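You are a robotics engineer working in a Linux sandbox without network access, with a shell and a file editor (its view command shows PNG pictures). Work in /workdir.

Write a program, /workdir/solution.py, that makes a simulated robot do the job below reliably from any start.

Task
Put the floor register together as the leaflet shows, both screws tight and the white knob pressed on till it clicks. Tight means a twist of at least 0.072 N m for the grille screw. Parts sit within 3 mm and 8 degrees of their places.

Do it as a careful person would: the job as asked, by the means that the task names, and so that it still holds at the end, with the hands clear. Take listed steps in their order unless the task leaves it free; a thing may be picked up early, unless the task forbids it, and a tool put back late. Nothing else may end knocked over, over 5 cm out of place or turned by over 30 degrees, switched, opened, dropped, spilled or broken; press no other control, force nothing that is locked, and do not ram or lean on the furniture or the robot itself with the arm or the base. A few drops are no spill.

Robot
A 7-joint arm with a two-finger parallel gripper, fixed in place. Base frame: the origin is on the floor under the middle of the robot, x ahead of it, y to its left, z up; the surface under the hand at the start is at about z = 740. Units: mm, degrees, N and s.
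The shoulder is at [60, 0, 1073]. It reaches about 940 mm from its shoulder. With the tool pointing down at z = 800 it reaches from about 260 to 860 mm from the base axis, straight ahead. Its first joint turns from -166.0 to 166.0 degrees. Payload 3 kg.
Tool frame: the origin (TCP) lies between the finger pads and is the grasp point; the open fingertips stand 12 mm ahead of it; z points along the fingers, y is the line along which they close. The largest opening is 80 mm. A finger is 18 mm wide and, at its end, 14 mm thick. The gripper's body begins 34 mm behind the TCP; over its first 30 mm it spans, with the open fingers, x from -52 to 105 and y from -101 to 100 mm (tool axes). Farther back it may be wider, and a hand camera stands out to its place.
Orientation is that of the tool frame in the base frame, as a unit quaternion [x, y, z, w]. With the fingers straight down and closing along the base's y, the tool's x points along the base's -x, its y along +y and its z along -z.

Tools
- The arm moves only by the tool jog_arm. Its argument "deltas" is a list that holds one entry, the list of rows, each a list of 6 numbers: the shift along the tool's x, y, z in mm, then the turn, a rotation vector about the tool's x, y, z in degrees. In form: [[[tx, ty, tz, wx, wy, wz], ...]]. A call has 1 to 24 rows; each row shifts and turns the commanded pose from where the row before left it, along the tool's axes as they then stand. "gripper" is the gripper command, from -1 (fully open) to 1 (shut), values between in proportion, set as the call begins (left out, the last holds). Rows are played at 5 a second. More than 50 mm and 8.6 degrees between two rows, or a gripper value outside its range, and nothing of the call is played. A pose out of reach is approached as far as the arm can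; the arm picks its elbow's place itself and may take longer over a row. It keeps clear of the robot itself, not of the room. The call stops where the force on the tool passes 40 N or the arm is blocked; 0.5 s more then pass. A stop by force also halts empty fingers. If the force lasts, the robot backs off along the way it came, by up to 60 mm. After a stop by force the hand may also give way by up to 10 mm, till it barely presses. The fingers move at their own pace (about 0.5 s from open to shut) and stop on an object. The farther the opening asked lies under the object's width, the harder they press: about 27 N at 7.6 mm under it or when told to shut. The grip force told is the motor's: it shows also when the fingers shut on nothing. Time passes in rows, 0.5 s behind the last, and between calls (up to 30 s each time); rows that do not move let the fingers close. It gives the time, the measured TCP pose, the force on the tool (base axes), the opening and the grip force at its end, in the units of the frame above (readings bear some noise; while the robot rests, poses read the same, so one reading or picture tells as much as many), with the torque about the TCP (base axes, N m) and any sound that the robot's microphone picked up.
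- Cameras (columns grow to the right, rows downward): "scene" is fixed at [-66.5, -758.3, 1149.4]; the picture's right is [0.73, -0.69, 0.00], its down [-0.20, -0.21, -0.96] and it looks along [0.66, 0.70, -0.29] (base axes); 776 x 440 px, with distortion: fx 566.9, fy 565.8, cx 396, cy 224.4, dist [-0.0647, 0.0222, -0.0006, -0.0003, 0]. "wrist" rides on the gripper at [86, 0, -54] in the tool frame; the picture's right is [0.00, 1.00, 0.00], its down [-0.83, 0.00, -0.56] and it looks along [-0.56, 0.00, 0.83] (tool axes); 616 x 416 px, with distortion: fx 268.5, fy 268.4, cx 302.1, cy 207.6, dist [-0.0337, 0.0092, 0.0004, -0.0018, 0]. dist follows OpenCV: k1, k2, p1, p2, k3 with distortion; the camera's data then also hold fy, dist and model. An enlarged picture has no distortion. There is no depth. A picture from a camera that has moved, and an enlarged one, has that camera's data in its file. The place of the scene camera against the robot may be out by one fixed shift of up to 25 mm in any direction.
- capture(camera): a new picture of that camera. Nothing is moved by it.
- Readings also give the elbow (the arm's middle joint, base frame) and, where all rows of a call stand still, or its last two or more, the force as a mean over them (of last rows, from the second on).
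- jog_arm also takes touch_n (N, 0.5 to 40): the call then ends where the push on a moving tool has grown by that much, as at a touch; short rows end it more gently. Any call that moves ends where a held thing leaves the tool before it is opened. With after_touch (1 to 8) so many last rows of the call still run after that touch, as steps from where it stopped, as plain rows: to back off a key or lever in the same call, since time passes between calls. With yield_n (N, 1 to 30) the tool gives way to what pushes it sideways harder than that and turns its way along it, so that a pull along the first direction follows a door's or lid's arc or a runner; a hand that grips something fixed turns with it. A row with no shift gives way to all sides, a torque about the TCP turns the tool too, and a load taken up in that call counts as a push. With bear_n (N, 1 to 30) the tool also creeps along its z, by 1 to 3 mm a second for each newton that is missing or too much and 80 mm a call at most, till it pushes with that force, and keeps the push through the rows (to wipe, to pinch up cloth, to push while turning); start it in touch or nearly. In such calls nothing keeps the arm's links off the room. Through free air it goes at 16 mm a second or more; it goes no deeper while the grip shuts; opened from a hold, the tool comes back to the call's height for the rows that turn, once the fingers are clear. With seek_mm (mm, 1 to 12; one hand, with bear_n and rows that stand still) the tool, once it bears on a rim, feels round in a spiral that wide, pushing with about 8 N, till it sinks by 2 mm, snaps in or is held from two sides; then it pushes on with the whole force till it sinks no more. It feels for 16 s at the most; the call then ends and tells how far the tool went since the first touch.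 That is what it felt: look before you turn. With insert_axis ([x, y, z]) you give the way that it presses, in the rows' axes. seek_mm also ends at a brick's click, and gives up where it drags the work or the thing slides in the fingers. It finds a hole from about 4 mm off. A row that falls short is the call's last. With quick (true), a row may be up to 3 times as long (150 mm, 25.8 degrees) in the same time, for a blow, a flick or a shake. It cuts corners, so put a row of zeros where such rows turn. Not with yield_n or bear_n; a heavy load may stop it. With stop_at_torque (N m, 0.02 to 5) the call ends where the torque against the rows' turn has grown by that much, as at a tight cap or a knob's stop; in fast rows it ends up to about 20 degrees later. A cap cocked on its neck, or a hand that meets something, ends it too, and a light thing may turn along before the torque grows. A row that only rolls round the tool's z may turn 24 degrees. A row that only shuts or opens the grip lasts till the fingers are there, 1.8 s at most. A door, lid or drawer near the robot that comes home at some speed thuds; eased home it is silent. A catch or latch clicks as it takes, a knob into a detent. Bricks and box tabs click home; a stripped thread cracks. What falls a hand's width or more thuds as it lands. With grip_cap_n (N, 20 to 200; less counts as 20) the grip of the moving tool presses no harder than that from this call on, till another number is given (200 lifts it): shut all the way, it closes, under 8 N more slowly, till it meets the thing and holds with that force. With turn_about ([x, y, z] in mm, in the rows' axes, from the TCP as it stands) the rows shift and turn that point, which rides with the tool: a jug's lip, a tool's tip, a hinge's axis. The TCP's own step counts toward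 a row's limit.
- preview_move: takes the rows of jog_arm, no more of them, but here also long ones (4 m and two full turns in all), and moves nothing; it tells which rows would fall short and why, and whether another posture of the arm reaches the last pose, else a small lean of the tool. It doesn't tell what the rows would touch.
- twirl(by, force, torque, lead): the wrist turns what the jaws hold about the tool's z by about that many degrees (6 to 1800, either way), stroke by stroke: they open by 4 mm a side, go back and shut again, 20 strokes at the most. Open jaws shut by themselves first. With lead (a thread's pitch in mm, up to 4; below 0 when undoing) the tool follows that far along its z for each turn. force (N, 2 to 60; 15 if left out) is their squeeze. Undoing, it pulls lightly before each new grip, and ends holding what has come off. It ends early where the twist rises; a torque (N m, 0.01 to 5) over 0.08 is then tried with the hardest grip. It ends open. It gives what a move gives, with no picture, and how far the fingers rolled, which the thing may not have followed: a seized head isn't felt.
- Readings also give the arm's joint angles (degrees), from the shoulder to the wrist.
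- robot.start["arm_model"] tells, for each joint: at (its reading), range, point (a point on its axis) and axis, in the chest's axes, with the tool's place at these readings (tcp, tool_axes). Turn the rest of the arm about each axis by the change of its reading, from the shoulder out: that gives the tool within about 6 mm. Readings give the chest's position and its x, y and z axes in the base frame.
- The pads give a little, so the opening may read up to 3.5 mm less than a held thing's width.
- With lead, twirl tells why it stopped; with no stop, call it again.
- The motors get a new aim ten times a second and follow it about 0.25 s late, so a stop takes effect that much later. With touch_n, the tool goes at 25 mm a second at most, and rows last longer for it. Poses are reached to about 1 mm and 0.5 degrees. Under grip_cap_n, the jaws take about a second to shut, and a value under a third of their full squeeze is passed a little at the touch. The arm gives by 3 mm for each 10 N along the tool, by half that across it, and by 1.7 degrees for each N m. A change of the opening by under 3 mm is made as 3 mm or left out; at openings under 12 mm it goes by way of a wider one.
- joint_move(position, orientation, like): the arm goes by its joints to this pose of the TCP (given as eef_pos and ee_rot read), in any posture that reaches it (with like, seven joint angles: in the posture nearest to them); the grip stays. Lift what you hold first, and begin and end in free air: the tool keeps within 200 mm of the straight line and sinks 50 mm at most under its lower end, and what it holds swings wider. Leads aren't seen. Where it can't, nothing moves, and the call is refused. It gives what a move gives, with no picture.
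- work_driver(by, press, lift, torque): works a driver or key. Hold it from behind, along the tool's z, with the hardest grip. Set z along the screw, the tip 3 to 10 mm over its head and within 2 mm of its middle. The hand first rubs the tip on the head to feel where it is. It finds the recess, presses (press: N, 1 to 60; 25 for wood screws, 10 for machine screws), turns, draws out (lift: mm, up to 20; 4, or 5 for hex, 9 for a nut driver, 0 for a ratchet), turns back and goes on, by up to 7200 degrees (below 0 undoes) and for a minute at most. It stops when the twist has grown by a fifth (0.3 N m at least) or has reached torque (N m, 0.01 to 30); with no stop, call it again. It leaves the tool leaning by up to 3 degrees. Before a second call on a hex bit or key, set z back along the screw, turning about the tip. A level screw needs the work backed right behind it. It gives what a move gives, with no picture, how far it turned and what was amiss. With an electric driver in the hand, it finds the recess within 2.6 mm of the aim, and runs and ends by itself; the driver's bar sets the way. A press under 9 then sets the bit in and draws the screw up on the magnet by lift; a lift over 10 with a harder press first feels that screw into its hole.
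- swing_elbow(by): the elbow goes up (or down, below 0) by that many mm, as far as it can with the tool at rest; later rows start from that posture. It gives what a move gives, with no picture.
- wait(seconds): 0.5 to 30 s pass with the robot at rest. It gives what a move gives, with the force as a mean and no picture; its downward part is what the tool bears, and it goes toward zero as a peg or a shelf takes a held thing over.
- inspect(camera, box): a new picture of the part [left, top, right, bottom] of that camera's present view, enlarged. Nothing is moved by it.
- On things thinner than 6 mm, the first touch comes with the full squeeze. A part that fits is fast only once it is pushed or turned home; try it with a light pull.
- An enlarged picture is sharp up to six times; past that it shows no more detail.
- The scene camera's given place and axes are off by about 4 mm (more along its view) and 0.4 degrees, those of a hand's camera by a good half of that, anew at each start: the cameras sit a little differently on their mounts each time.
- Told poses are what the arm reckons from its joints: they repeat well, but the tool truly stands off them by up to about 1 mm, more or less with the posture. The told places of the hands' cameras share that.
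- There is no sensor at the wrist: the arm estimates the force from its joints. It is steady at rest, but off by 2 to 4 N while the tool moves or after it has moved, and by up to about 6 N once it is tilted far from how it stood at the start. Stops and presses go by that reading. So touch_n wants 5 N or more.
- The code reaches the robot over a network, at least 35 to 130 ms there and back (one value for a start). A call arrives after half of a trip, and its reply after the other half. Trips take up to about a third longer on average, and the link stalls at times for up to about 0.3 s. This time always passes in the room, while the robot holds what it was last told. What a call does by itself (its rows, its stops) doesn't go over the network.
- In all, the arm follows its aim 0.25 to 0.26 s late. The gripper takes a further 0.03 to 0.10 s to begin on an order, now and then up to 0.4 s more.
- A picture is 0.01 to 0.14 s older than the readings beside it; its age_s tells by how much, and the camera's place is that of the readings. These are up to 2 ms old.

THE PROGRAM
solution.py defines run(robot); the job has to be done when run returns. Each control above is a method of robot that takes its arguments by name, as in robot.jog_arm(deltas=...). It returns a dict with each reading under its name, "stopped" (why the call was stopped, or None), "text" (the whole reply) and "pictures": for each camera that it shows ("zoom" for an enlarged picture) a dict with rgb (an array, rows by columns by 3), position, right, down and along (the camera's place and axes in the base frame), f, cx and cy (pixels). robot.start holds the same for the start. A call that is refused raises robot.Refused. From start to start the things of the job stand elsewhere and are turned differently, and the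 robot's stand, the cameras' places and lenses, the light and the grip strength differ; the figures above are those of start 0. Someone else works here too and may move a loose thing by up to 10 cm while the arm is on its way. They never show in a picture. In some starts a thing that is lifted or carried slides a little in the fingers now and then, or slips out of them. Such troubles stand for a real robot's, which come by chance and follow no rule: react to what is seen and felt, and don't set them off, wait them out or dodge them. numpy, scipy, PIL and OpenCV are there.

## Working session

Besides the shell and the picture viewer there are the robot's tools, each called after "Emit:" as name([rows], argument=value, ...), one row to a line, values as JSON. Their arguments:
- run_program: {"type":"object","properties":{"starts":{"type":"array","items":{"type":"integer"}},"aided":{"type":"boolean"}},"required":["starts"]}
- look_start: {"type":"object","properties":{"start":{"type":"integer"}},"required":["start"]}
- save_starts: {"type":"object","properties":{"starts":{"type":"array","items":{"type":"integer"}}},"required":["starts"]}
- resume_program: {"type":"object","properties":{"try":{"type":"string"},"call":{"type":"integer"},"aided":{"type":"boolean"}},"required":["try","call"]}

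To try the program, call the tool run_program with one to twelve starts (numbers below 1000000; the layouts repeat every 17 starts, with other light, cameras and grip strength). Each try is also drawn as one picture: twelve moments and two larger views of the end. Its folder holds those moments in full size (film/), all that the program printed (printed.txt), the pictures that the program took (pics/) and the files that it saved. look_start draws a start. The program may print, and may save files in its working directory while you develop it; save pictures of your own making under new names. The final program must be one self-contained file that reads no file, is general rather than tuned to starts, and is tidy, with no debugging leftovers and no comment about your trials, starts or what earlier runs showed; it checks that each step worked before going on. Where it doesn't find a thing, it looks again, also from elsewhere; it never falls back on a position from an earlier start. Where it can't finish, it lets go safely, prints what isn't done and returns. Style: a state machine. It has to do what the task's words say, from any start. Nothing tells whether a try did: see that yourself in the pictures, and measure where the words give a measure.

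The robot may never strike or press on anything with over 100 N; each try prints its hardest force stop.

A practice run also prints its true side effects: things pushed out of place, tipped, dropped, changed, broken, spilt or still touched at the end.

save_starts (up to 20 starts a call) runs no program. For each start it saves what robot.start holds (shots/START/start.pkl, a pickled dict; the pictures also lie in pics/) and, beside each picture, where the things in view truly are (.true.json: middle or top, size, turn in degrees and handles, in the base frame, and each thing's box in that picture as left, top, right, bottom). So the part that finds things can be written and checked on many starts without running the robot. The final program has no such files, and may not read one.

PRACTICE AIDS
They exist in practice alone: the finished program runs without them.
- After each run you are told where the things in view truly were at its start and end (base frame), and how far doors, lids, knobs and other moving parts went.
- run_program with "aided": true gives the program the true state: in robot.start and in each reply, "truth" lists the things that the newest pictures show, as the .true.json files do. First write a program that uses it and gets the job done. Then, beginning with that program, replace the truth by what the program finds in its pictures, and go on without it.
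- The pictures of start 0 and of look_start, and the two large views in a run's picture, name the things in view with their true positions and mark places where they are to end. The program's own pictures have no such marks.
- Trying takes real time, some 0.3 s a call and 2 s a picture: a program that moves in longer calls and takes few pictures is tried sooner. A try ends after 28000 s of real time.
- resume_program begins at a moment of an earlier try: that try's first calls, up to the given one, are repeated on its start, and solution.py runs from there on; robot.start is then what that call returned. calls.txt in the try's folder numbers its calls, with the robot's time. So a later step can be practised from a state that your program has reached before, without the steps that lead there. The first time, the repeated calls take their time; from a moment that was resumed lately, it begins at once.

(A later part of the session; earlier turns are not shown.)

```bash
cd /workdir; sed -n 261,700p dev/p4_job.py
```

```text
            fresh = all(thing.distance(body) > 8 for thing in bench.all(kind))
            if fresh and fit.score > 0.42 and len(bench.all(kind)) < count:
                bench.add(kind, fit.pose)

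    def need(self, kind):
        """The known things of a kind; looks for them, twice if need be, where there is none."""
        for _ in range(2):
            if not self.bench.all(kind):
                self.survey()
        if not self.bench.all(kind):
            self.stray = Thing(kind, self.bench.pose)
            raise Trouble(f"no {kind} in sight")
        return self.bench.all(kind)

    def make_stray(self, thing):
        self.bench.forget(thing)
        self.stray = thing

    def lose(self, thing, why):
        """The trouble that a known thing has to be sought anew."""
        self.make_stray(thing)
        thing.setbacks += 1
        return Trouble(why)

    def refit(self, thing, shape, pictures, spread=FLAT, reach=8, least=0.55):
        """Corrects a thing's pose from nearer pictures."""
        hiders = self.bench.hiders([thing] + self.bench.all("stand") + self.bench.all("louver"))
        fit = fit_shape(shape, pictures, thing.pose, spread, reach, hiders)
        if fit.score < least:
            raise self.lose(thing, f"the {thing.kind} is not where it was")
        thing.pose = fit.pose

    def check_hold(self, shape, picture, spread, reach=6, least=0.5, about=0.0):
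        """Measures how the held thing sits in the fingers; spread holds at x = about."""
        hand, pivot = self.arm.pose, make_pose([about, 0, 0])
        shape = Shape(*[(tone, corners - [about, 0, 0]) for tone, corners in shape.solids],
                      sharp=shape.sharp)
        guess = hand @ self.held.pose @ pivot
        fit = best_fit(fit_shape(shape, [picture], raised(guess, -sag), spread, near)
                       for sag, near in ((0, 1.5), (2.5, 1.5), (5, 1.5), (0, reach)))
        if fit.score < least:
            raise Trouble(f"the {self.held.kind} does not sit in the fingers as it should")
        self.held.pose = inverse(hand) @ fit.pose @ inverse(pivot)

    # -- finding a thing in any attitude

    def lookalikes(self, margin):
        """The parts of known things whose colour could be taken for another thing's."""
        return [(pose, corners + margin * np.sign(corners - corners.mean(0)))
                for thing in self.bench.things if thing.kind not in ("frame", "grille", "wall")
                for pose, corners in thing.boxes()[:1]]

    def search(self, kind, place):
        """The pose of a thing that was last known near the place, or None."""
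        spots = [self.bench.at(x, y) for x in (-420, -210, 0, 210, 420) for y in (-150, 50)]
        spots.sort(key=lambda spot: np.linalg.norm(spot - place))
        for spot in [np.r_[place[:2], TABLE]] + spots:
            with contextlib.suppress(OutOfReach):
                pose = self.search_long(kind, spot) if kind in LONG else self.search_small(kind, spot)
                if pose is not None:
                    return pose
        return None

    def search_small(self, kind, spot):
        sought, bench = SOUGHT[kind], self.bench
        picture = self.view(spot, 300, None, 86, 170, 80)
        hiders = [apply(*part) for part in self.lookalikes(1)] if kind == "screw" else []
        plan = Plan([picture], make_pose(spot + sought.level * UP), (200, 200), 1, hiders)
        for pose, _ in plan.search(sought.mark, sought.yaws, 5, sought.apart, 3, 0.8 * sought.least):
            pixel = picture.project(apply(pose, sought.mark.middle * [1, 1, 0]))
            level = bench.level_under(picture.on_level(pixel, TABLE + 70))
            place = picture.on_level(pixel, level + sought.level)
            if bench.bears(place):
                pose = self.locate_screw(place) if kind == "screw" else self.locate_knob(place - 7.5 * UP)
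                if pose is not None:
                    return pose
        return None

    def locate_screw(self, place):
        """Looks at a brass speck from two sides; gives its pose if it is a screw."""
        pictures, rays = [], []
        for side, elevation in ((-35, 82), (45, 55)):
            try:
                picture = self.view(place, 165, heading(place) + side, elevation, span=34, width=40)
            except OutOfReach:
                return None
            pixel = picture.speck("brass", place, 25, (40, 260))
            if pixel is None:
                return None
            pictures.append(picture)
            rays.append((picture.eye, picture.ray(pixel)))
            place = picture.on_level(pixel, place[2])
        middle = meeting(rays, place)
        for picture, (eye, ray) in zip(pictures, rays):
            picture.pose = shifted(picture.pose, middle - eye - ((middle - eye) @ ray) * ray)
        guesses = [nudged(make_pose(middle, turn_z(yaw) @ turn([0, pitch, 0])), [-6.5, 0, 0, 0, 0, 0])
                   for pitch in range(-81, 90, 18) for yaw in range(0, 360, 15)]
        guesses.sort(key=lambda pose: -sum(
            sample(p.tone("brass"), p.project(apply(pose, SCREW.corners * 0.9))).mean() for p in pictures))
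        best = best_fit(fit_shape(SCREW, pictures, guess, (3, 3, 3, 0, 25, 25), 3, slack=0.5)
                        for guess in guesses[:4])
        return best.pose if best.score > 0.6 else None

    def locate_knob(self, middle):
        """Looks at a white speck from three sides; gives its pose if it is the knob."""
        pictures, fits = self.three_views(middle, 42), []
        for pitch, pace in ((0, 360), (30, 60), (60, 30), (90, 10), (120, 30), (150, 60), (180, 360)):
            for yaw in range(0, 360, pace):
                rot = turn_z(yaw) @ turn([0, pitch, 0])
                each = [fit_shape(KNOB_BODY, [picture], make_pose(middle - 9 * rot[:, 2], rot),
                                  (4, 4, 4, 0, 0, 0), 6, slack=0.3) for picture in pictures]
                rays = [(picture.eye, unit(apply(fit.pose, [0, 0, 9]) - picture.eye))
                        for picture, fit in zip(pictures, each)]
                score = np.mean([fit.score for fit in each]) + 0.05 * (pitch % 90 == 0)
                fits.append(Fit(make_pose(meeting(rays, middle), rot), score, 0))
        best = best_fit(fits)
        middle, rot = best.pose[:3, 3], best.pose[:3, :3]
        if abs(rot[2, 2]) > 0.99:
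            face = middle + drum(2, [(9, 1.5), (9, 6.2)])
            bore, ring = sample(pictures[1].tone("white"), pictures[1].project(face)).reshape(2, -1).mean(1)
            rot = turn([0, 180 * (bore < ring - 0.4), 0])
        return make_pose(middle - 9 * rot[:, 2], rot) if best.score > 0.5 else None

    def three_views(self, place, span):
        return [self.view(place, 120 + 0.8 * span, heading(place) + side, elevation, span, 80)
                for side, elevation in ((50, 62), (0, 88), (-50, 62))]

    def spines(self, long, pictures, place, half):
        """The ends of the stretches of line round a place where a long thing may lie."""
        pitch = 2.5 if long.radius < 10 else 4.0
        axes = [np.arange(at - half, at + half, pitch) for at in place[:2]]
        heights = np.arange(1, 230 if long.shape is DRIVER_CAPS else 100, pitch)
        points = np.stack(np.meshgrid(*axes, TABLE + heights), -1).reshape(-1, 3)
        known = [thing.solids(1)[0] for thing in self.bench.things if "louver" in thing.kind]
        if long.tone == "grey":
            known = self.bench.hiders(self.bench.all("grille"), 2)
        points = carve(pictures, long.tone, points, min(2.5 * long.radius + 8, 80), known)
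        points = points[self.bench.bears(points)]
        for pose, corners in self.lookalikes(5):
            points = points[box_gaps(corners, apply(inverse(pose), points)) > 0]
        points = points[::len(points) // 3000 + 1]
        for _ in range(3):
            if len(points) > 20:
                ends, near = line_through(points, long.radius, long.length, self.chance)
                points = points[~near]
                if np.linalg.norm(ends[1] - ends[0]) > 0.25 * long.length:
                    yield ends

    def search_long(self, kind, spot):
        marks, visited = LONG[kind], []
        span, close = max(190, 0.75 * marks[0].length), 0.6 * marks[0].length + 50
        wide = self.three_views(spot + 20 * UP, span)
        for middle in (ends.mean(0) for long in marks for ends in self.spines(long, wide, spot, span)):
            if all(np.linalg.norm(middle - other) > 25 for other in visited):
                visited.append(middle)
                fit = self.fit_near(kind, self.three_views(middle, close), middle, close)
                if fit.score > 0.45:
                    return fit.pose
        return None

    def fit_near(self, kind, pictures, place, half):
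        """The best fit round a place of a long thing that is not one of those known."""
        known = [thing.place for thing in self.bench.things if kind in thing.kind]
        fits = [self.fit_long(long, pictures, ends) for long in LONG[kind]
                for ends in itertools.islice(self.spines(long, pictures, place, half), 1)]
        return best_fit(fit for fit in fits
                        if all(np.linalg.norm(other - fit.pose[:3, 3]) > 8 for other in known))

    def fit_long(self, long, pictures, ends):
        """The best fit of a long thing whose spine runs through the ends."""
        def fit_at(spine):
            fit = fit_shape(long.shape, pictures, spine @ inverse(long.spine), (5, 5, 5, 10, 10, 10),
                            5 + long.length / 50, slack=0.8)
            corners = apply(fit.pose, long.shape.corners)
            sunk = np.any((corners[:, 2] < TABLE - 4) & self.bench.bears(corners))
            return fit._replace(score=fit.score + 0.05 * (fit.pose[2, 2] - 1) - 0.5 * sunk)

        spines = []
        for first, last in (ends, ends[::-1]):
            along, unseen = unit(last - first), long.length - np.linalg.norm(last - first)
            rot = turn_z(heading(along)) @ turn([0, angle_between(along, UP) - 90, 0])
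            for slide, spin in itertools.product((-0.5, 0, 0.5) if unseen > 8 else (0,), long.spins):
                spines.append(make_pose(ends.mean(0) + slide * unseen * along, rot @ turn([spin, 0, 0])))
        best = best_fit(map(fit_at, spines))
        for _ in range(2):
            best = best_fit([best] + [
                fit_at(nudged(best.pose @ long.spine, [slide * long.length, 0, 0, 0, 0, 0]))
                for slide in (0, 0.03, -0.03, 0.06, -0.06)])
        if long.shape is LOUVER and self.fork_evidence(best.pose, pictures) < 0:
            turned_over = fit_at(nudged(best.pose, [0, 0, 1.2, 180, 0, 0]) @ long.spine)
            return turned_over._replace(score=best.score)
        return best

    @staticmethod
    def fork_evidence(pose, pictures):
        """Above zero if a louver so posed looks rough on its fork's side and smooth on its back."""
        axes = np.meshgrid(np.arange(-9, 10, 0.7), np.arange(-10, 10, 0.7), [0.6])
        patch, evidence = apply(pose, np.stack(axes, -1)[:, :, 0]), 0.0
        for picture in pictures:
            shades = cv2.GaussianBlur(sample(picture.tone("shade"), picture.project(patch)), (0, 0), 1)
            rough = np.abs(cv2.Laplacian(shades, -1, ksize=3))[2:-2, 2:-2].mean()
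            facing = unit(picture.eye - pose[:3, 3]) @ pose[:3, 2]
            evidence += facing ** 3 * np.clip(np.log(rough / 0.09 + 1e-3), -2, 1)
        return evidence

    # -- picking up and putting down

    def take_hold(self, thing, grasp, widths):
        """From above the grasp: down, shut, and check that the opening lies within widths."""
        arm = self.arm
        above = arm.aim[2, 3] - grasp[2, 3]
        arm.go(raised(grasp, above), step=15)
        if arm.feel(-(above - 3) * UP, 10, step=5):
            raise self.lose(thing, f"something is in the way of the {thing.kind}")
        with contextlib.suppress(Trouble):
            arm.settle(grasp, (1.0, 0.8, 0.8), 2, touch_n=12)
        self.shut_on(thing, widths)

    def pinch(self, thing, grip, widths, aside=0.0, sink=2.5):
        """From above the grip: down till the fingertips touch, aside as far as is free, and shut."""
        arm = self.arm
        arm.go(raised(grip, arm.aim[2, 3] - grip[2, 3]), step=15)
        touched = arm.feel((grip[2, 3] + 14 - arm.aim[2, 3]) * UP, 10, step=5)
        if not touched:
            arm.settle(raised(grip, 14), (0.6, 0.6, 0.8), 3, touch_n=12)
            arm.feel(-(14 + sink) * UP, 6)
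        if arm.pose[2, 3] > grip[2, 3] + 2.5:
            raise self.lose(thing, f"something is in the way of the {thing.kind}")
        if aside:
            arm.rise(1.5)
            arm.feel(aside * unit(grip[:3, 0] * [1, 1, 0]), 5, step=1)
            arm.feel(-2.5 * UP, 5, step=1)
        self.shut_on(thing, widths)

    def shut_on(self, thing, widths):
        arm = self.arm
        opening = arm.width
        if not widths[0] < arm.grip(0) < widths[1]:
            arm.grip(opening)
            raise self.lose(thing, f"the fingers missed the {thing.kind}")
        self.bench.forget(thing)
        self.held, self.stray = Thing(thing.kind, inverse(arm.pose) @ thing.pose), None
        self.home, self.widths = thing.pose, widths

    def centre_hold(self, point=(0, 0, 0), across=(0, 1, 0)):
        """The jaws have centred this point of the held thing, and squared its sides there."""
        hold = self.held.pose
        line = hold[:3, :3] @ across
        rot = turn_onto(line, [0, np.sign(line[1]), 0]) @ hold[:3, :3]
        self.held.pose = make_pose(apply(hold, point) * [1, 0, 1] - rot @ point, rot)

    def hand_for(self, pose):
        """The hand's pose that brings the held thing to this pose."""
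        return pose @ inverse(self.held.pose)

    def tip(self):
        """Where the working end of the held screw, driver or knob is."""
        return apply(self.arm.pose @ self.held.pose, [TIPS[self.held.kind], 0, 0])

    def tip_is_at(self, point, direction):
        """A touch has shown that, along this direction, the tip is level with the point."""
        shift = direction * ((point - self.tip()) @ direction)
        self.held.pose = shifted(self.held.pose, shift @ self.arm.pose[:3, :3])

    def upright(self, tip, yaw):
        """The hand that holds the screw or driver plumb, with its tip at that point."""
        hold = self.held.pose
        rot = turn_onto(hand_down(yaw) @ hold[:3, 0], -UP) @ hand_down(yaw)
        return make_pose(tip - rot @ apply(hold, [TIPS[self.held.kind], 0, 0]), rot)

    def slant(self):
        """By how much the held screw or driver points off the fingers' line, toward the camera."""
        return math.degrees(math.atan2(self.held.pose[0, 0], self.held.pose[2, 0]))

    def propped(self, tip, yaw, lean, tilt):
        """The hand, so tilted, with the held thing's tip at a point and its shaft leaning so."""
        pivot = tip - TIPS[self.held.kind] * hand_down(yaw, lean)[:, 2]
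        return make_pose(pivot - hand_down(yaw, tilt) @ self.held.place, hand_down(yaw, tilt))

    def swivelled(self, slant):
        """The held thing has been swung in the fingers to this slant."""
        self.held.pose = make_pose(self.held.place,
                                   turn([0, slant - self.slant(), 0]) @ self.held.pose[:3, :3])

    def put_down(self, pose):
        """Lowers the held thing to about this pose until it rests there, and lets go."""
        self.travel(raised(self.hand_for(pose), 25))
        if not self.arm.feel(-17 * UP, 8, step=3):
            self.arm.feel(-16 * UP, 6)
        self.let_go(self.arm.width + 12, 50)

    def let_go(self, width, height):
        self.arm.grip(width)
        self.held, self.stray = None, Thing(self.held.kind, self.arm.pose @ self.held.pose)
        self.arm.rise(min(height, 15), step=5)
        self.arm.rise(height - min(height, 15), step=25)

    # -- righting a thing that lies awkwardly

    @staticmethod
    def righting(kind, up, turns):
        """(cost, turn): of these turns of the hand, the one that brings the tool's up nearest to up."""
        leans = np.degrees(np.arccos(np.clip(turns[:, 2] @ up, -1, 1)))
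        costs = leans / (2 if kind == "tie bar" else 6) + 3 * np.abs(turns[:, 2, 1])
        return costs.min(), turns[costs.argmin()]

    def grip_offers(self, thing, pose, grip):
        """(cost, hand, opening, pose, grip) for each way to put the fingers round this grip."""
        point = apply(pose, grip.point)
        turns = LAYING_TURNS[LAYING_TURNS[:, 2, 0] > -(grip.point[2] + 18) / 100]
        for across in np.outer((1, -1), pose[:3, :3] @ grip.across):
            slope = 90 - angle_between(across, UP)
            rolls = {float(np.clip(slope, -most, most)) for most in (4, 12, 22) if abs(slope) < most + 28}
            for roll, tilt in itertools.product(rolls, (-48, -40, -28, -14, 0, 14)):
                rot = turn_z(heading(across) - 90) @ turn([roll, 0, 0]) @ hand_down(0, tilt)
                up = turn_onto(across @ rot, [0, 1, 0]) @ (pose[:3, 2] @ rot)
                cost = (grip.cost + self.righting(thing.kind, up, turns)[0] + abs(tilt) / 15
                        + abs(roll) / 10 + abs(slope - roll) / 4)
                for depth, gap in itertools.product((2, 7, 10.5), (16, 9)):
                    hand = make_pose(point - rot @ [tilt * depth / 90, 0, depth], rot)
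                    opening = grip.width + gap
                    sunk = TABLE - apply(hand, np.concatenate(fingertips(opening)))[:, 2].min()
                    if sunk < 1.5:
                        yield (cost + depth / 5 + 12 / gap + self.chance.uniform(0, 1.5),
                               raised(hand, max(sunk, 0)), opening, pose, grip)

    def plan_rescue(self, thing):
        """Any grip on the thing after which it can be set down about right."""
        axis = np.array(ROUND_ABOUT.get(thing.kind, (0, 0, 0)))
        poses = [thing.pose @ make_pose([0, 0, 0], turn(axis * spin))
                 for spin in (range(0, 360, 15) if axis.any() else [0])]
        offers = [offer for pose in poses for grip in GRIPS[thing.kind]
                  for offer in self.grip_offers(thing, pose, grip)]
        if not axis.any():
            offers = [offer for offer in offers if self.arm.strain(offer[1]) < 1 and thing.distance(
                apply(offer[1], hand_skin(2 * math.ceil(offer[2] / 2))), hollow=True) > 1]
        return self.cheapest(offers, [thing], 0.5, spare=3)

    def can_stroke(self, thing, stroke, opening):
        """Whether the fingers can go down at the stroke's start and along it, meeting only the thing."""
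        hands = [hand for pair in zip(stroke, stroke[1:]) for hand in [pair[0]] + way(*pair, 25)]
        return (max(map(self.arm.strain, stroke)) < 0.9
                and thing.distance(apply(stroke[0], hand_skin(opening)), hollow=True) > 2
                and all(self.bench.room(hand, opening, spare=3) > 2 for hand in hands))

    def plan_topple(self, louver):
        """(stroke, opening): fingers to either side of the fork tip an overturned louver back."""
        across, along, fork = louver.pose[:3, :3].T
        if fork[2] > 0.2 or abs(along[2]) > 0.3:
            return None
        ahead = unit(np.cross(along, UP))
        ahead *= -np.sign(ahead @ (fork if fork[2] > -0.95 else across))
        edge = min(apply(louver.pose, [[20, 0, 0], [-20, 0, 2]]), key=lambda point: point @ ahead)
        floor = apply(louver.pose, LOUVER.corners)[:, 2].min()
        for lowest, tilt, side in itertools.product((4, 9, 14), (0, -20), (0, 180)):
            rot = hand_down(heading(ahead) + side, tilt)
            stroke = [make_pose(np.r_[(edge + run * ahead)[:2], floor + height] - TIP_REACH * rot[:, 2], rot)
                      for run, height in ((-18, lowest), (-9, lowest), (16, 21), (50, 21))]
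            if self.can_stroke(louver, stroke, 26):
                return stroke, 26
        return None

    def plan_push(self, thing):
        """(stroke, opening): shut fingers move a part of the thing into the open."""
        bench, offers = self.bench, []
        points = np.concatenate([apply(pose, skin(corners, 18)) for pose, corners in thing.boxes()])
        for point, angle in itertools.product(self.chance.permutation(points)[:100], range(0, 360, 30)):
            ahead = turn_z(angle)[:, 0]
            ends = np.array([point, point + 45 * ahead])
            before, after = np.min([other.gaps(ends) + 30 * (other.kind in GRIPS)
                                    for other in bench.things], 0)
            if after > before + 10 and bench.bears(point + 150 * ahead):
                tips = np.r_[point[:2], max(point[2] - 5, bench.level_under(point) + 1.5)]
                for side, tilt in itertools.product(range(0, 360, 90), (0, -20)):
                    rot = hand_down(angle + side, tilt)
                    offers.append((before - after + self.chance.uniform(0, 10), [
                        make_pose(tips + run * ahead - TIP_REACH * rot[:, 2], rot) for run in (-22, 45)]))
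        for _, stroke in sorted(offers, key=lambda offer: offer[0]):
            if self.can_stroke(thing, stroke, 0):
                return stroke, 0
        raise Trouble(f"the {thing.kind} lies where the fingers cannot reach it")

    def plan_bed(self, wishes, holds):
        """A pose for the held thing on the table: one of the wishes, or where a hold is easy."""
        hold, load = self.held.pose, self.load()
        low, body = np.r_[load, np.concatenate(fingertips(self.arm.width))], hand_skin(20)
        spare = (body[body[:, 2] < -15] @ LAYING_TURNS[:, 2].T).min(0) - (low @ LAYING_TURNS[:, 2].T).min(0)
        _, lean = self.righting(self.held.kind, hold[:3, 2], LAYING_TURNS[spare > 4.5])
        lowest = (low @ lean[2]).min()
        beds = [(-20, wish) for wish in wishes] + [
            (0, flat_pose(*spot[:2], yaw_of(self.bench.pose) + yaw))
            for spot in self.free_spots() for yaw in range(0, 360, 45)]
        offers = []
        for cost, bed in beds:
            rot = turn_z(yaw_of(bed) - heading(lean @ hold[:3, 1]) + 90) @ lean
            hand = make_pose([*(bed[:3, 3] - rot @ hold[:3, 3])[:2], TABLE - lowest], rot)
            cost += (np.linalg.norm(hand[:3, 3] - self.arm.pose[:3, 3]) / 80 + self.chance.uniform(0, 1)
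                     + 6 * min(self.arm.strain(bed @ easy) for easy in holds))
            offers.append((cost, hand, self.arm.width + 12))
        plan = self.cheapest(offers, least_room=4, spare=8, load=load)
        if plan is None:
            raise Trouble(f"no free place for the {self.held.kind}")
        return plan[1] @ hold
```

```bash
cd /workdir; cat dev/p5_steps.py dev/p9_run.py
```

```text
# ---------------------------------------------------------------- the job

SLOTS = [-126.0 + 42 * k for k in range(7)]
HOLES = [-163.0, 163.0]
LEDGE, BAR_LEVEL, GRILLE_LEVEL, PLATE, KNOB_LEVEL, STEM_TOP = 12.0, 19.0, 50.0, 61.0, 63.0, 72.0
HEAD_HEIGHT, KNOB_HEIGHT = 4.0, 18.0
HOLE_TO_END, STAND_FLOOR = 14.4, 5.0
# How far a thing may be raised, rolled and pitched, and still be taken in the usual way.
LEANS = {"grille": (3.5, 2.5, 1.2), "tie bar": (4, 11, 2.5)}
THREAD_PITCH, THREAD_LENGTH = 0.8, 5.0
TIGHT = 0.15
MOST_SLANT = 4.0
MOST_VISITS = 9


class Job(Hands):
    """A state machine: each step does one thing, checks it and names the next step.

    A step that names none leaves the choice to next_task.
    """

    def __init__(self, robot):
        super().__init__(robot)
        self.frame, self.grille = None, None
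        self.fitted = {}
        self.empty_holes = list(HOLES)
        self.loose_heads = {}
        self.driver_home = None
        self.done = set()

    def wanted(self):
        counts = {"grille": 1, "tie bar": 1, "driver": 1, "louver": len(self.empty_slots()),
                  "knob": 1, "block": 1}
        return {kind: 0 if kind in self.done else count for kind, count in counts.items()}

    def empty_slots(self):
        return [x for x in SLOTS if x not in self.fitted]

    def in_frame(self, x, z):
        return nudged(self.frame, [x, 0, z, 0, 0, 0])

    # -- the frame

    def find_frame(self):
        arm, camera = self.arm, self.camera
        arm.go(raised(arm.aim, max(0, 400 - arm.height)), gripper=-1.0)
        for azimuth in (0, 40, -40, 80, -80):
            area = flat_pose(*(turn_z(azimuth) @ [500, 0, 0])[:2], azimuth)
            arm.go(camera.vantage(area[:3, 3], 560, azimuth, 85))
            picture = camera.take()
            plan = Plan([picture], raised(area, 50), (380, 600), 3)
            for pose, _ in plan.search(FRAME_WALLS, range(0, 180, 3), 14, 80, 3, 0.2):
                fit = fit_shape(FRAME, [picture], pose, FLAT, 12, slack=2)
                if fit.score > 0.55 and self.measure_frame(fit.pose, picture):
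                    return self.look_round
        raise Trouble("the frame is not in sight")

    def measure_frame(self, pose, overview):
        arm, camera = self.arm, self.camera
        if pose[:2, 1] @ pose[:2, 3] < 0:
            pose = nudged(pose, [0, 0, 0, 0, 0, 180])
        wood = overview.project(apply(pose, skin(box(450, (-250, 100), 0), 15)))
        camera.tint = [float(np.median(sample(hue, wood[overview.shows(wood)])))
                       for hue in overview.hues()]
        above = camera.vantage(apply(pose, [0, 0, RIM_HEIGHT]), 300, yaw_of(pose) + 90, 88)
        for x, y, least in ((0, 0, 0.7), (-380, -150, 0.68), (380, -150, 0.65), (-300, -250, 0.6), (0, 0, 0.5)):
            if not self.calibrated:
                arm.go(shifted(above, pose[:3, :3] @ [x, y, 0]))
                self.calibrated = camera.calibrate(least)
        arm.go(above)
        picture = self.close_up(FRAME, pose, 12)
        fit = fit_shape(FRAME_RIM, [picture], pose, (8, 8, 3, 0, 0, 8), 10, slack=0.8)
        if fit.score < 0.7:
            return False
        pose = raised(fit.pose, TABLE - fit.pose[2, 3])
        self.bench = Bench(pose)
        self.frame = max((pose, nudged(pose, [0, 0, 0, 0, 0, 180])),
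                         key=lambda frame: self.post_glint(picture, frame))
        self.bench.add("frame", self.frame)
        return True

    @staticmethod
    def post_glint(picture, frame):
        """How bright the posts' tops are, were the frame to face this way."""
        tops = [[x - 17 + side + across, y, 27.5] for x in SLOTS for side in (-6.8, 6.8)
                for y in (-48.5, 48.5) for across in (-0.7, 0, 0.7)]
        return -sample(picture.tone("dark"), picture.project(apply(frame, tops))).mean()

    def look_round(self):
        self.survey()
        if any(len(self.bench.all(kind)) < count for kind, count in self.wanted().items()
               if kind != "block"):
            self.survey()
        for bar in self.bench.all("tie bar"):
            self.note_stand(bar)

    # -- louvers

    def plan_louver(self, louver):
        """(cost, grasp, opening): a grip across the fork that also reaches an empty slot."""
        offers = []
        for side, tilt in itertools.product((0, 180), (0, -10, 8)):
            seated = make_pose([0, 0, 18], hand_down(side, tilt))
            strain = min(self.arm.strain(self.in_frame(x, LEDGE) @ seated) for x in self.empty_slots())
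            for height, roll in ((18, 0), (23, 0), (23, 4), (23, -4), (23, 9), (23, -9)):
                hold = make_pose([0, 0, height], hand_down(side, tilt, roll))
                cost = abs(tilt) / 4 + abs(roll) / 2 + (height - 18) / 2 + 6 * strain ** 2
                if strain < 1:
                    offers.append((cost, louver.pose @ hold, 32))
        return self.cheapest(offers, [louver])

    def take_louver(self):
        louvers = self.need("louver")
        plans = [(self.plan_louver(louver), louver) for louver in louvers]
        plans = [(plan, louver) for plan, louver in plans if plan]
        if not plans:
            raise self.lose(self.chance.choice(louvers), "no louver lies handy")
        (_, grasp, _), louver = max(plans, key=lambda pair: self.arm.strain(
            self.in_frame(0, LEDGE) @ inverse(pair[1].pose) @ pair[0][1]) - 0.02 * pair[0][0])
        hold = inverse(louver.pose) @ grasp
        self.travel(raised(grasp, 65), width=32)
        self.refit(louver, LOUVER, [self.close_up(LOUVER, louver.pose, 12)])
        self.take_hold(louver, louver.pose @ hold, (9, 14))
        self.centre_hold()
        self.arm.rise(25)
        return self.seat_louver

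    def refit_frame(self, picture, hiders):
        """The frame as this posture of the arm sees it; only its sides are seen well."""
        fit = fit_shape(FRAME_RIM, [picture], self.frame, (0, 2, 0.5, 0, 0.3, 0.2), 3, hiders, 0.6)
        return nudged(self.frame, offset(self.frame, fit.pose) * [0, 1, 0, 0, 0, 1] * (fit.score > 0.5))

    def seat_louver(self):
        arm = self.arm
        slot = min(self.empty_slots(), key=lambda x: arm.strain(self.hand_for(self.in_frame(x, LEDGE))))
        self.travel(self.hand_for(self.in_frame(slot, RIM_HEIGHT + 25)))
        for along, aside in ((0, 0), (0, 0), (1.5, 1), (-1.5, -1), (0, 2), (0, -2)):
            arm.go(self.hand_for(self.in_frame(slot, RIM_HEIGHT + 7)), step=10)
            picture = self.camera.take(apply(self.in_frame(slot, RIM_HEIGHT), box(40, 66, (0, 15))))
            self.check_hold(ROD, picture, (3, 0.5, 3, 2, 0, 0.3), least=0.6)
            frame = self.refit_frame(picture, LOUVER.placed(arm.pose @ self.held.pose))
            seat = nudged(frame, [slot + along, aside, LEDGE, 0, 0, 0])
            arm.settle(self.hand_for(raised(seat, RIM_HEIGHT - LEDGE + 3)), (1.5, 0.4, 1.5))
            if not arm.feel(-(RIM_HEIGHT - LEDGE - 3) * UP, 10, step=3):
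                arm.feel(-9 * UP)
            if (arm.pose @ self.held.pose)[2, 3] < seat[2, 3] + 1.8:
                break
        else:
            raise Trouble("the louver does not go down into its notches")
        self.let_go(26, 60)
        if not self.louver_seated(slot, self.close_up(LOUVER, seat, 10)):
            raise Trouble("the louver is not seen in its notches")
        self.note_fitted("louver", self.in_frame(slot, LEDGE))

    def louver_seated(self, slot, picture):
        seat = self.in_frame(slot, LEDGE)
        fit = fit_shape(LOUVER, [picture], seat, (4, 1, 0, 0, 0, 4), 5)
        miss = offset(seat, fit.pose)
        return fit.score > 0.35 and abs(miss[0]) < 3.5 and abs(miss[5]) < 3

    def check_louvers(self):
        picture = self.view(self.in_frame(0, LEDGE)[:3, 3], 290, yaw_of(self.bench.pose) + 90, 88, 175, 80)
        for slot in SLOTS:
            if not (self.louver_seated(slot, picture) or self.louver_seated(
                    slot, self.view(self.in_frame(slot, LEDGE)[:3, 3], 200, None, 88, 80, 60))):
                self.bench.forget(self.fitted[slot])
                self.stray = Thing("louver", self.fitted.pop(slot).pose)
                raise Trouble("a louver does not lie in its notches")
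        return self.take_bar

    # -- tie bar

    def note_stand(self, bar):
        """A bar that is off the table sits in its stand."""
        if bar.place[2] > TABLE + 2.5:
            self.bench.forget(*self.bench.all("stand"))
            self.bench.add("stand", raised(bar.pose, TABLE - bar.place[2]))

    def plan_bar(self, bar):
        offers = []
        for end, tilt in itertools.product((0, 180), (0, -10)):
            hold = make_pose([0, 0, 37], hand_down(end, tilt))
            strain = min(self.arm.strain(self.bar_seat(way) @ hold) for way in (0, 180))
            offers.append((abs(tilt) / 4 + 6 * strain ** 2, bar.pose @ hold, 26, hold))
        return self.cheapest(offers, [bar])

    def take_bar(self):
        bar = self.need("tie bar")[0]
        facing = heading(bar.place)
        side = facing + wrap(yaw_of(bar.pose) + 90 - facing, 180)
        picture = self.view(apply(bar.pose, BAR.middle), 250, side, 55, span=160)
        self.refit(bar, BAR, [picture], (8, 8, 0, 3, 0, 8), least=0.45)
        plan = self.plan_bar(bar)
        if plan is None:
            raise self.lose(bar, "the tie bar does not stand handy")
        _, grasp, width, hold = plan
        self.travel(raised(grasp, 60), width)
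        picture = self.camera.take(apply(bar.pose, box(100, 25, (0, 54))))
        self.refit(bar, BAR, [picture], (0, 3, 0, 3, 0, 2), 4, 0.45)
        bar.pose = flat_pose(*bar.place[:2], yaw_of(bar.pose), bar.place[2])
        self.note_stand(bar)
        self.take_hold(bar, bar.pose @ hold, (1.5, 6))
        self.centre_hold((0, 0, 37))
        self.arm.rise(25, step=4)
        return self.seat_bar

    def bar_seat(self, way, frame=None):
        return nudged(self.frame if frame is None else frame, [0, 0, BAR_LEVEL, 0, 0, way])

    def lower_bar(self, way, along):
        """Lowers the bar so far along from its seat; tells how high over the seat it stopped."""
        arm = self.arm
        arm.go(self.hand_for(raised(self.bar_seat(way), 24)), step=8)
        picture = self.camera.take()
        fit = fit_shape(BAR, [picture], arm.pose @ self.held.pose, (0, 0.5, 0, 0.3, 0, 1), 2)
        if fit.score > 0.5:
            self.held.pose = inverse(arm.pose) @ fit.pose
        seat = nudged(self.bar_seat(way, self.refit_frame(picture, [])), [along, 0, 0, 0, 0, 0])
        arm.settle(self.hand_for(raised(seat, 19)), (0.6, 0.5, 1.5), touch_n=12)
        arm.feel(-22 * UP, 10)
        return (arm.pose @ self.held.pose)[2, 3] - seat[2, 3]

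    def seat_bar(self):
        arm = self.arm
        way = min((0, 180), key=lambda way: arm.strain(self.hand_for(self.bar_seat(way))))
        self.travel(self.hand_for(raised(self.bar_seat(way), 60)))
        gaps = {}
        for along in (0, 1.5, -1.5, 3, -3):
            gaps[along] = self.lower_bar(way, along)
            if gaps[along] < 3:
                break
        else:
            # The bar may have slid in the fingers; then its seat is where it went deepest.
            if self.lower_bar(way, min(gaps, key=lambda along: gaps[along] + abs(along) / 2)) > 9:
                raise Trouble("the tie bar does not go down onto the pins")
        self.let_go(24, 60)
        self.note_fitted("tie bar", self.bar_seat(0))

    def check_bar(self):
        seat = self.bar_seat(0)
        for aside, elevation in ((90, 50), (110, 60)):
            picture = self.view(apply(seat, BAR.middle), 230, yaw_of(self.bench.pose) + aside, elevation, 160)
            fit = fit_shape(BAR_BACK, [picture], seat, (4, 0.8, 4, 0, 2, 0.5), 5)
            miss = offset(seat, fit.pose)
            if fit.score > 0.4 and abs(miss[0]) < 3 and abs(miss[2]) < 3.5 and abs(miss[4]) < 1.6:
                return self.clear_screws
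        self.done.remove("tie bar")
        raise self.lose(self.bench.all("tie bar")[0], "the tie bar does not sit on the pins")

    # -- things that fell, were moved or lie awkwardly

    def note_fitted(self, kind, seat):
        self.stray = None
        if kind == "louver":
            self.fitted[round(offset(self.frame, seat)[0])] = self.bench.add("fitted louver", seat)
        else:
            self.bench.add(kind, seat)
            self.done.add(kind)

    def seat_of(self, thing):
        """The seat that a louver, the tie bar or the grille lies in, or None."""
        seats = {"louver": [self.in_frame(x, LEDGE) for x in self.empty_slots()],
                 "tie bar": [self.bar_seat(0), self.bar_seat(180)],
                 "grille": [self.grille_seat(0), self.grille_seat(180)]}.get(thing.kind, [])
        limits = {"louver": (3.5, 3.5, 4, 4, 14, 3), "tie bar": (2.8, 3, 2.8, 12, 1.2, 1.2),
                  "grille": (2.8, 2.8, 2.5, 1.5, 0.8, 1)}
        return next((seat for seat in seats
                     if np.all(np.abs(offset(seat, thing.pose)) < limits[thing.kind])), None)

    def lies_handy(self, thing):
        """Whether the thing's own step can take it as it lies; a pose near level is made level."""
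        kind, pose = thing.kind, thing.pose
        level = TABLE + STAND_FLOOR * (kind == "tie bar" and pose[2, 3] > TABLE + 3)
        usual = nudged(flat_pose(*pose[:2, 3], yaw_of(pose), level),
                       DRIVER_LIE if kind == "driver" else np.zeros(6))
        miss = np.abs(offset(usual, pose)[2:5])
        if np.any(miss > LEANS.get(kind, (3.5, 8, 5))):
            return False
        if kind == "tie bar":
            thing.pose = make_pose(usual[:3, 3], pose[:3, :3])
        elif kind != "louver" or np.all(miss < (1.2, 2, 2)):
            thing.pose = usual
        if kind == "driver" and not self.loose_heads:
            return self.at_home(usual)
        plan = {"louver": self.plan_louver, "tie bar": self.plan_bar, "grille": self.plan_grille,
                "driver": self.plan_driver, "knob": self.plan_knob}[kind]
        return self.bench.all("frame")[0].distance(thing.place[None]) > 0 and plan(thing) is not None

    def find_stray(self):
        thing, kind = self.stray, self.stray.kind
        if kind == "screw" and self.grille is not None:
            for x in self.empty_holes:
                if np.linalg.norm((self.hole(x) - thing.place)[:2]) < 12:
                    top = self.measure_head(self.hole(x))
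                    if top is not None:
                        return self.note_screw(x, top)
        pose = self.search(kind, thing.place)
        if pose is None:
            self.stray = None
            raise Trouble(f"the {kind} is nowhere in sight")
        thing.pose = pose
        if self.seat_of(thing) is not None:
            return self.note_fitted(kind, self.seat_of(thing))
        if kind == "knob" and np.linalg.norm(offset(self.in_frame(0, KNOB_LEVEL + 3), pose)[:3] / [3.5, 3.5, 5]) < 1:
            return self.press_knob
        if kind != "screw" and (not self.lies_handy(thing) or thing.setbacks > 2):
            return self.take_stray
        self.bench.things.append(thing)
        self.stray = None
        return None

    def reach_over_stray(self, hand, opening):
        self.bench.things.append(self.stray)
        try:
            self.travel(hand, opening)
        finally:
            self.bench.forget(self.stray)

    def stroke_stray(self, stroke, opening):
        arm = self.arm
        self.reach_over_stray(raised(stroke[0], 45), opening)
        if not arm.feel(-39 * UP, 8, step=3):
            arm.feel(-6 * UP, 8)
            for start, end in zip(stroke, stroke[1:]):
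                if arm.feel(end[:3, 3] - start[:3, 3], 15, step=3):
                    break
        arm.rise(50, step=6)

    def push_stray(self):
        self.stroke_stray(*self.plan_push(self.stray))

    def take_stray(self):
        thing = self.stray
        plan = self.plan_topple(thing) if thing.kind == "louver" and thing.setbacks < 3 else None
        if plan:
            thing.setbacks += 1
            return self.stroke_stray(*plan)
        plan = self.plan_rescue(thing)
        if plan is None:
            return self.push_stray
        _, hand, opening, thing.pose, grip = plan
        self.reach_over_stray(raised(hand, 50), opening)
        grounded = apply(hand, np.concatenate(fingertips(opening)))[:, 2].min() < TABLE + 1
        self.pinch(thing, hand, (max(grip.width - 4.5, 0.4), grip.width + 3.5), sink=2.5 * grounded)
        self.centre_hold(grip.point, grip.across)
        self.arm.rise(25, step=4)
        return self.lay_stray

    def lay_stray(self):
        wishes, holds = [], [make_pose([0, 0, 18], hand_down(side)) for side in (0, 180)]
        if self.held.kind == "driver":
            holds = [make_pose([4, 0, 16], hand_down(180, -40))]
            wishes = [] if self.at_home(self.home) else [self.driver_home]
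        self.put_down(self.plan_bed(wishes, holds))

    # -- the state machine

    def next_task(self):
        """The step with which the empty hand goes on; None when nothing is left."""
        if self.bench is None:
            return self.find_frame
        for due, step in (
                (not self.bench.all("leaflet"), self.look_round),
                (self.stray, self.find_stray),
                (self.empty_slots(), self.take_louver),
                ("tie bar" not in self.done, self.check_louvers),
                ("grille" not in self.done, self.check_bar),
                (len(self.empty_holes) == len(HOLES), self.check_grille),
                (any(self.proud(x) > 3.6 for x in self.loose_heads), self.run_in_screw),
                (self.empty_holes, self.take_screw),
                (self.loose_heads, self.take_driver),
                ("knob" not in self.done, self.take_knob),
                ("job" not in self.done, self.finish)):
            if due:
                return step
        return None

    def progress(self):
        return (len(self.fitted), len(self.done), len(self.empty_holes), len(self.loose_heads),
                self.stray.kind if self.stray else None)

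    def undone(self):
        left = [f"{len(self.empty_slots())} louvers"] * bool(self.empty_slots())
        left += [f"the {kind}" for kind in ("tie bar", "grille", "knob") if kind not in self.done]
        left += [f"{len(self.empty_holes)} screws to put in"] * bool(self.empty_holes)
        left += [f"{len(self.loose_heads)} screws to tighten"] * bool(self.loose_heads)
        return left + ([f"the {self.stray.kind} to find or put in its place"] if self.stray else [])

    def put_back(self):
        if self.held.kind == "driver" and abs(self.slant()) < 60:
            self.lay_driver()
        elif self.held.kind == "screw":
            self.put_down(self.screw_bed())
        else:
            self.put_down(self.home)

    def recover(self, trouble, put_back):
        """Frees the hand after a setback, and notes whether it still holds its thing."""
        arm = self.arm
        for _ in range(3):
            try:
                arm.rest()
                arm.aim = arm.pose
                if self.held and not self.widths[0] < arm.width < self.widths[1]:
                    self.held, self.stray = None, Thing(self.held.kind, arm.pose @ self.held.pose)
                if not self.held and arm.width > 2 and arm.reply["finger_force"] > 5:
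                    arm.grip(arm.width + 12)
                if arm.height < 250:
                    arm.rise(25 if self.held else 50, step=6)
                if isinstance(trouble, OutOfReach):
                    self.untangle()
                if self.held and put_back:
                    self.put_back()
                return
            except (Trouble, self.robot.Refused) as further:
                print(f"recover: {further}")
                trouble = further

    def give_up(self):
        """Puts back what the hand holds; failing that, lowers it until it rests, and lets go."""
        self.recover(None, put_back=True)
        if self.held:
            with contextlib.suppress(Trouble, self.robot.Refused):
                self.arm.feel((TIP_REACH - self.arm.height) * UP, 12, step=3)
                self.let_go(self.arm.width + 12, 60)

    def work(self, step):
        """Runs the steps. After trouble a step with a thing in hand is tried once more."""
        visits = collections.Counter()
        while step:
            stage, carrying = (step.__name__, self.progress()), bool(self.held)
            if all(self.progress()[:4] != seen[1][:4] for seen in visits):
                self.arm.caution = 1.0
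            visits[stage] += 1
            if visits[stage] > MOST_VISITS:
                return self.give_up()
            try:
                step = step() or self.next_task()
            except (Trouble, self.robot.Refused) as trouble:
                print(f"{step.__name__}: {trouble}")
                self.recover(trouble, put_back=not carrying or visits[stage] % 2 == 0)
                if not self.held:
                    step = self.next_task()
                elif not carrying:
                    step = self.lay_stray


def run(robot):
    job = Job(robot)
    job.work(job.find_frame)
    if job.undone():
        print("Not done:", ", ".join(job.undone()))
```

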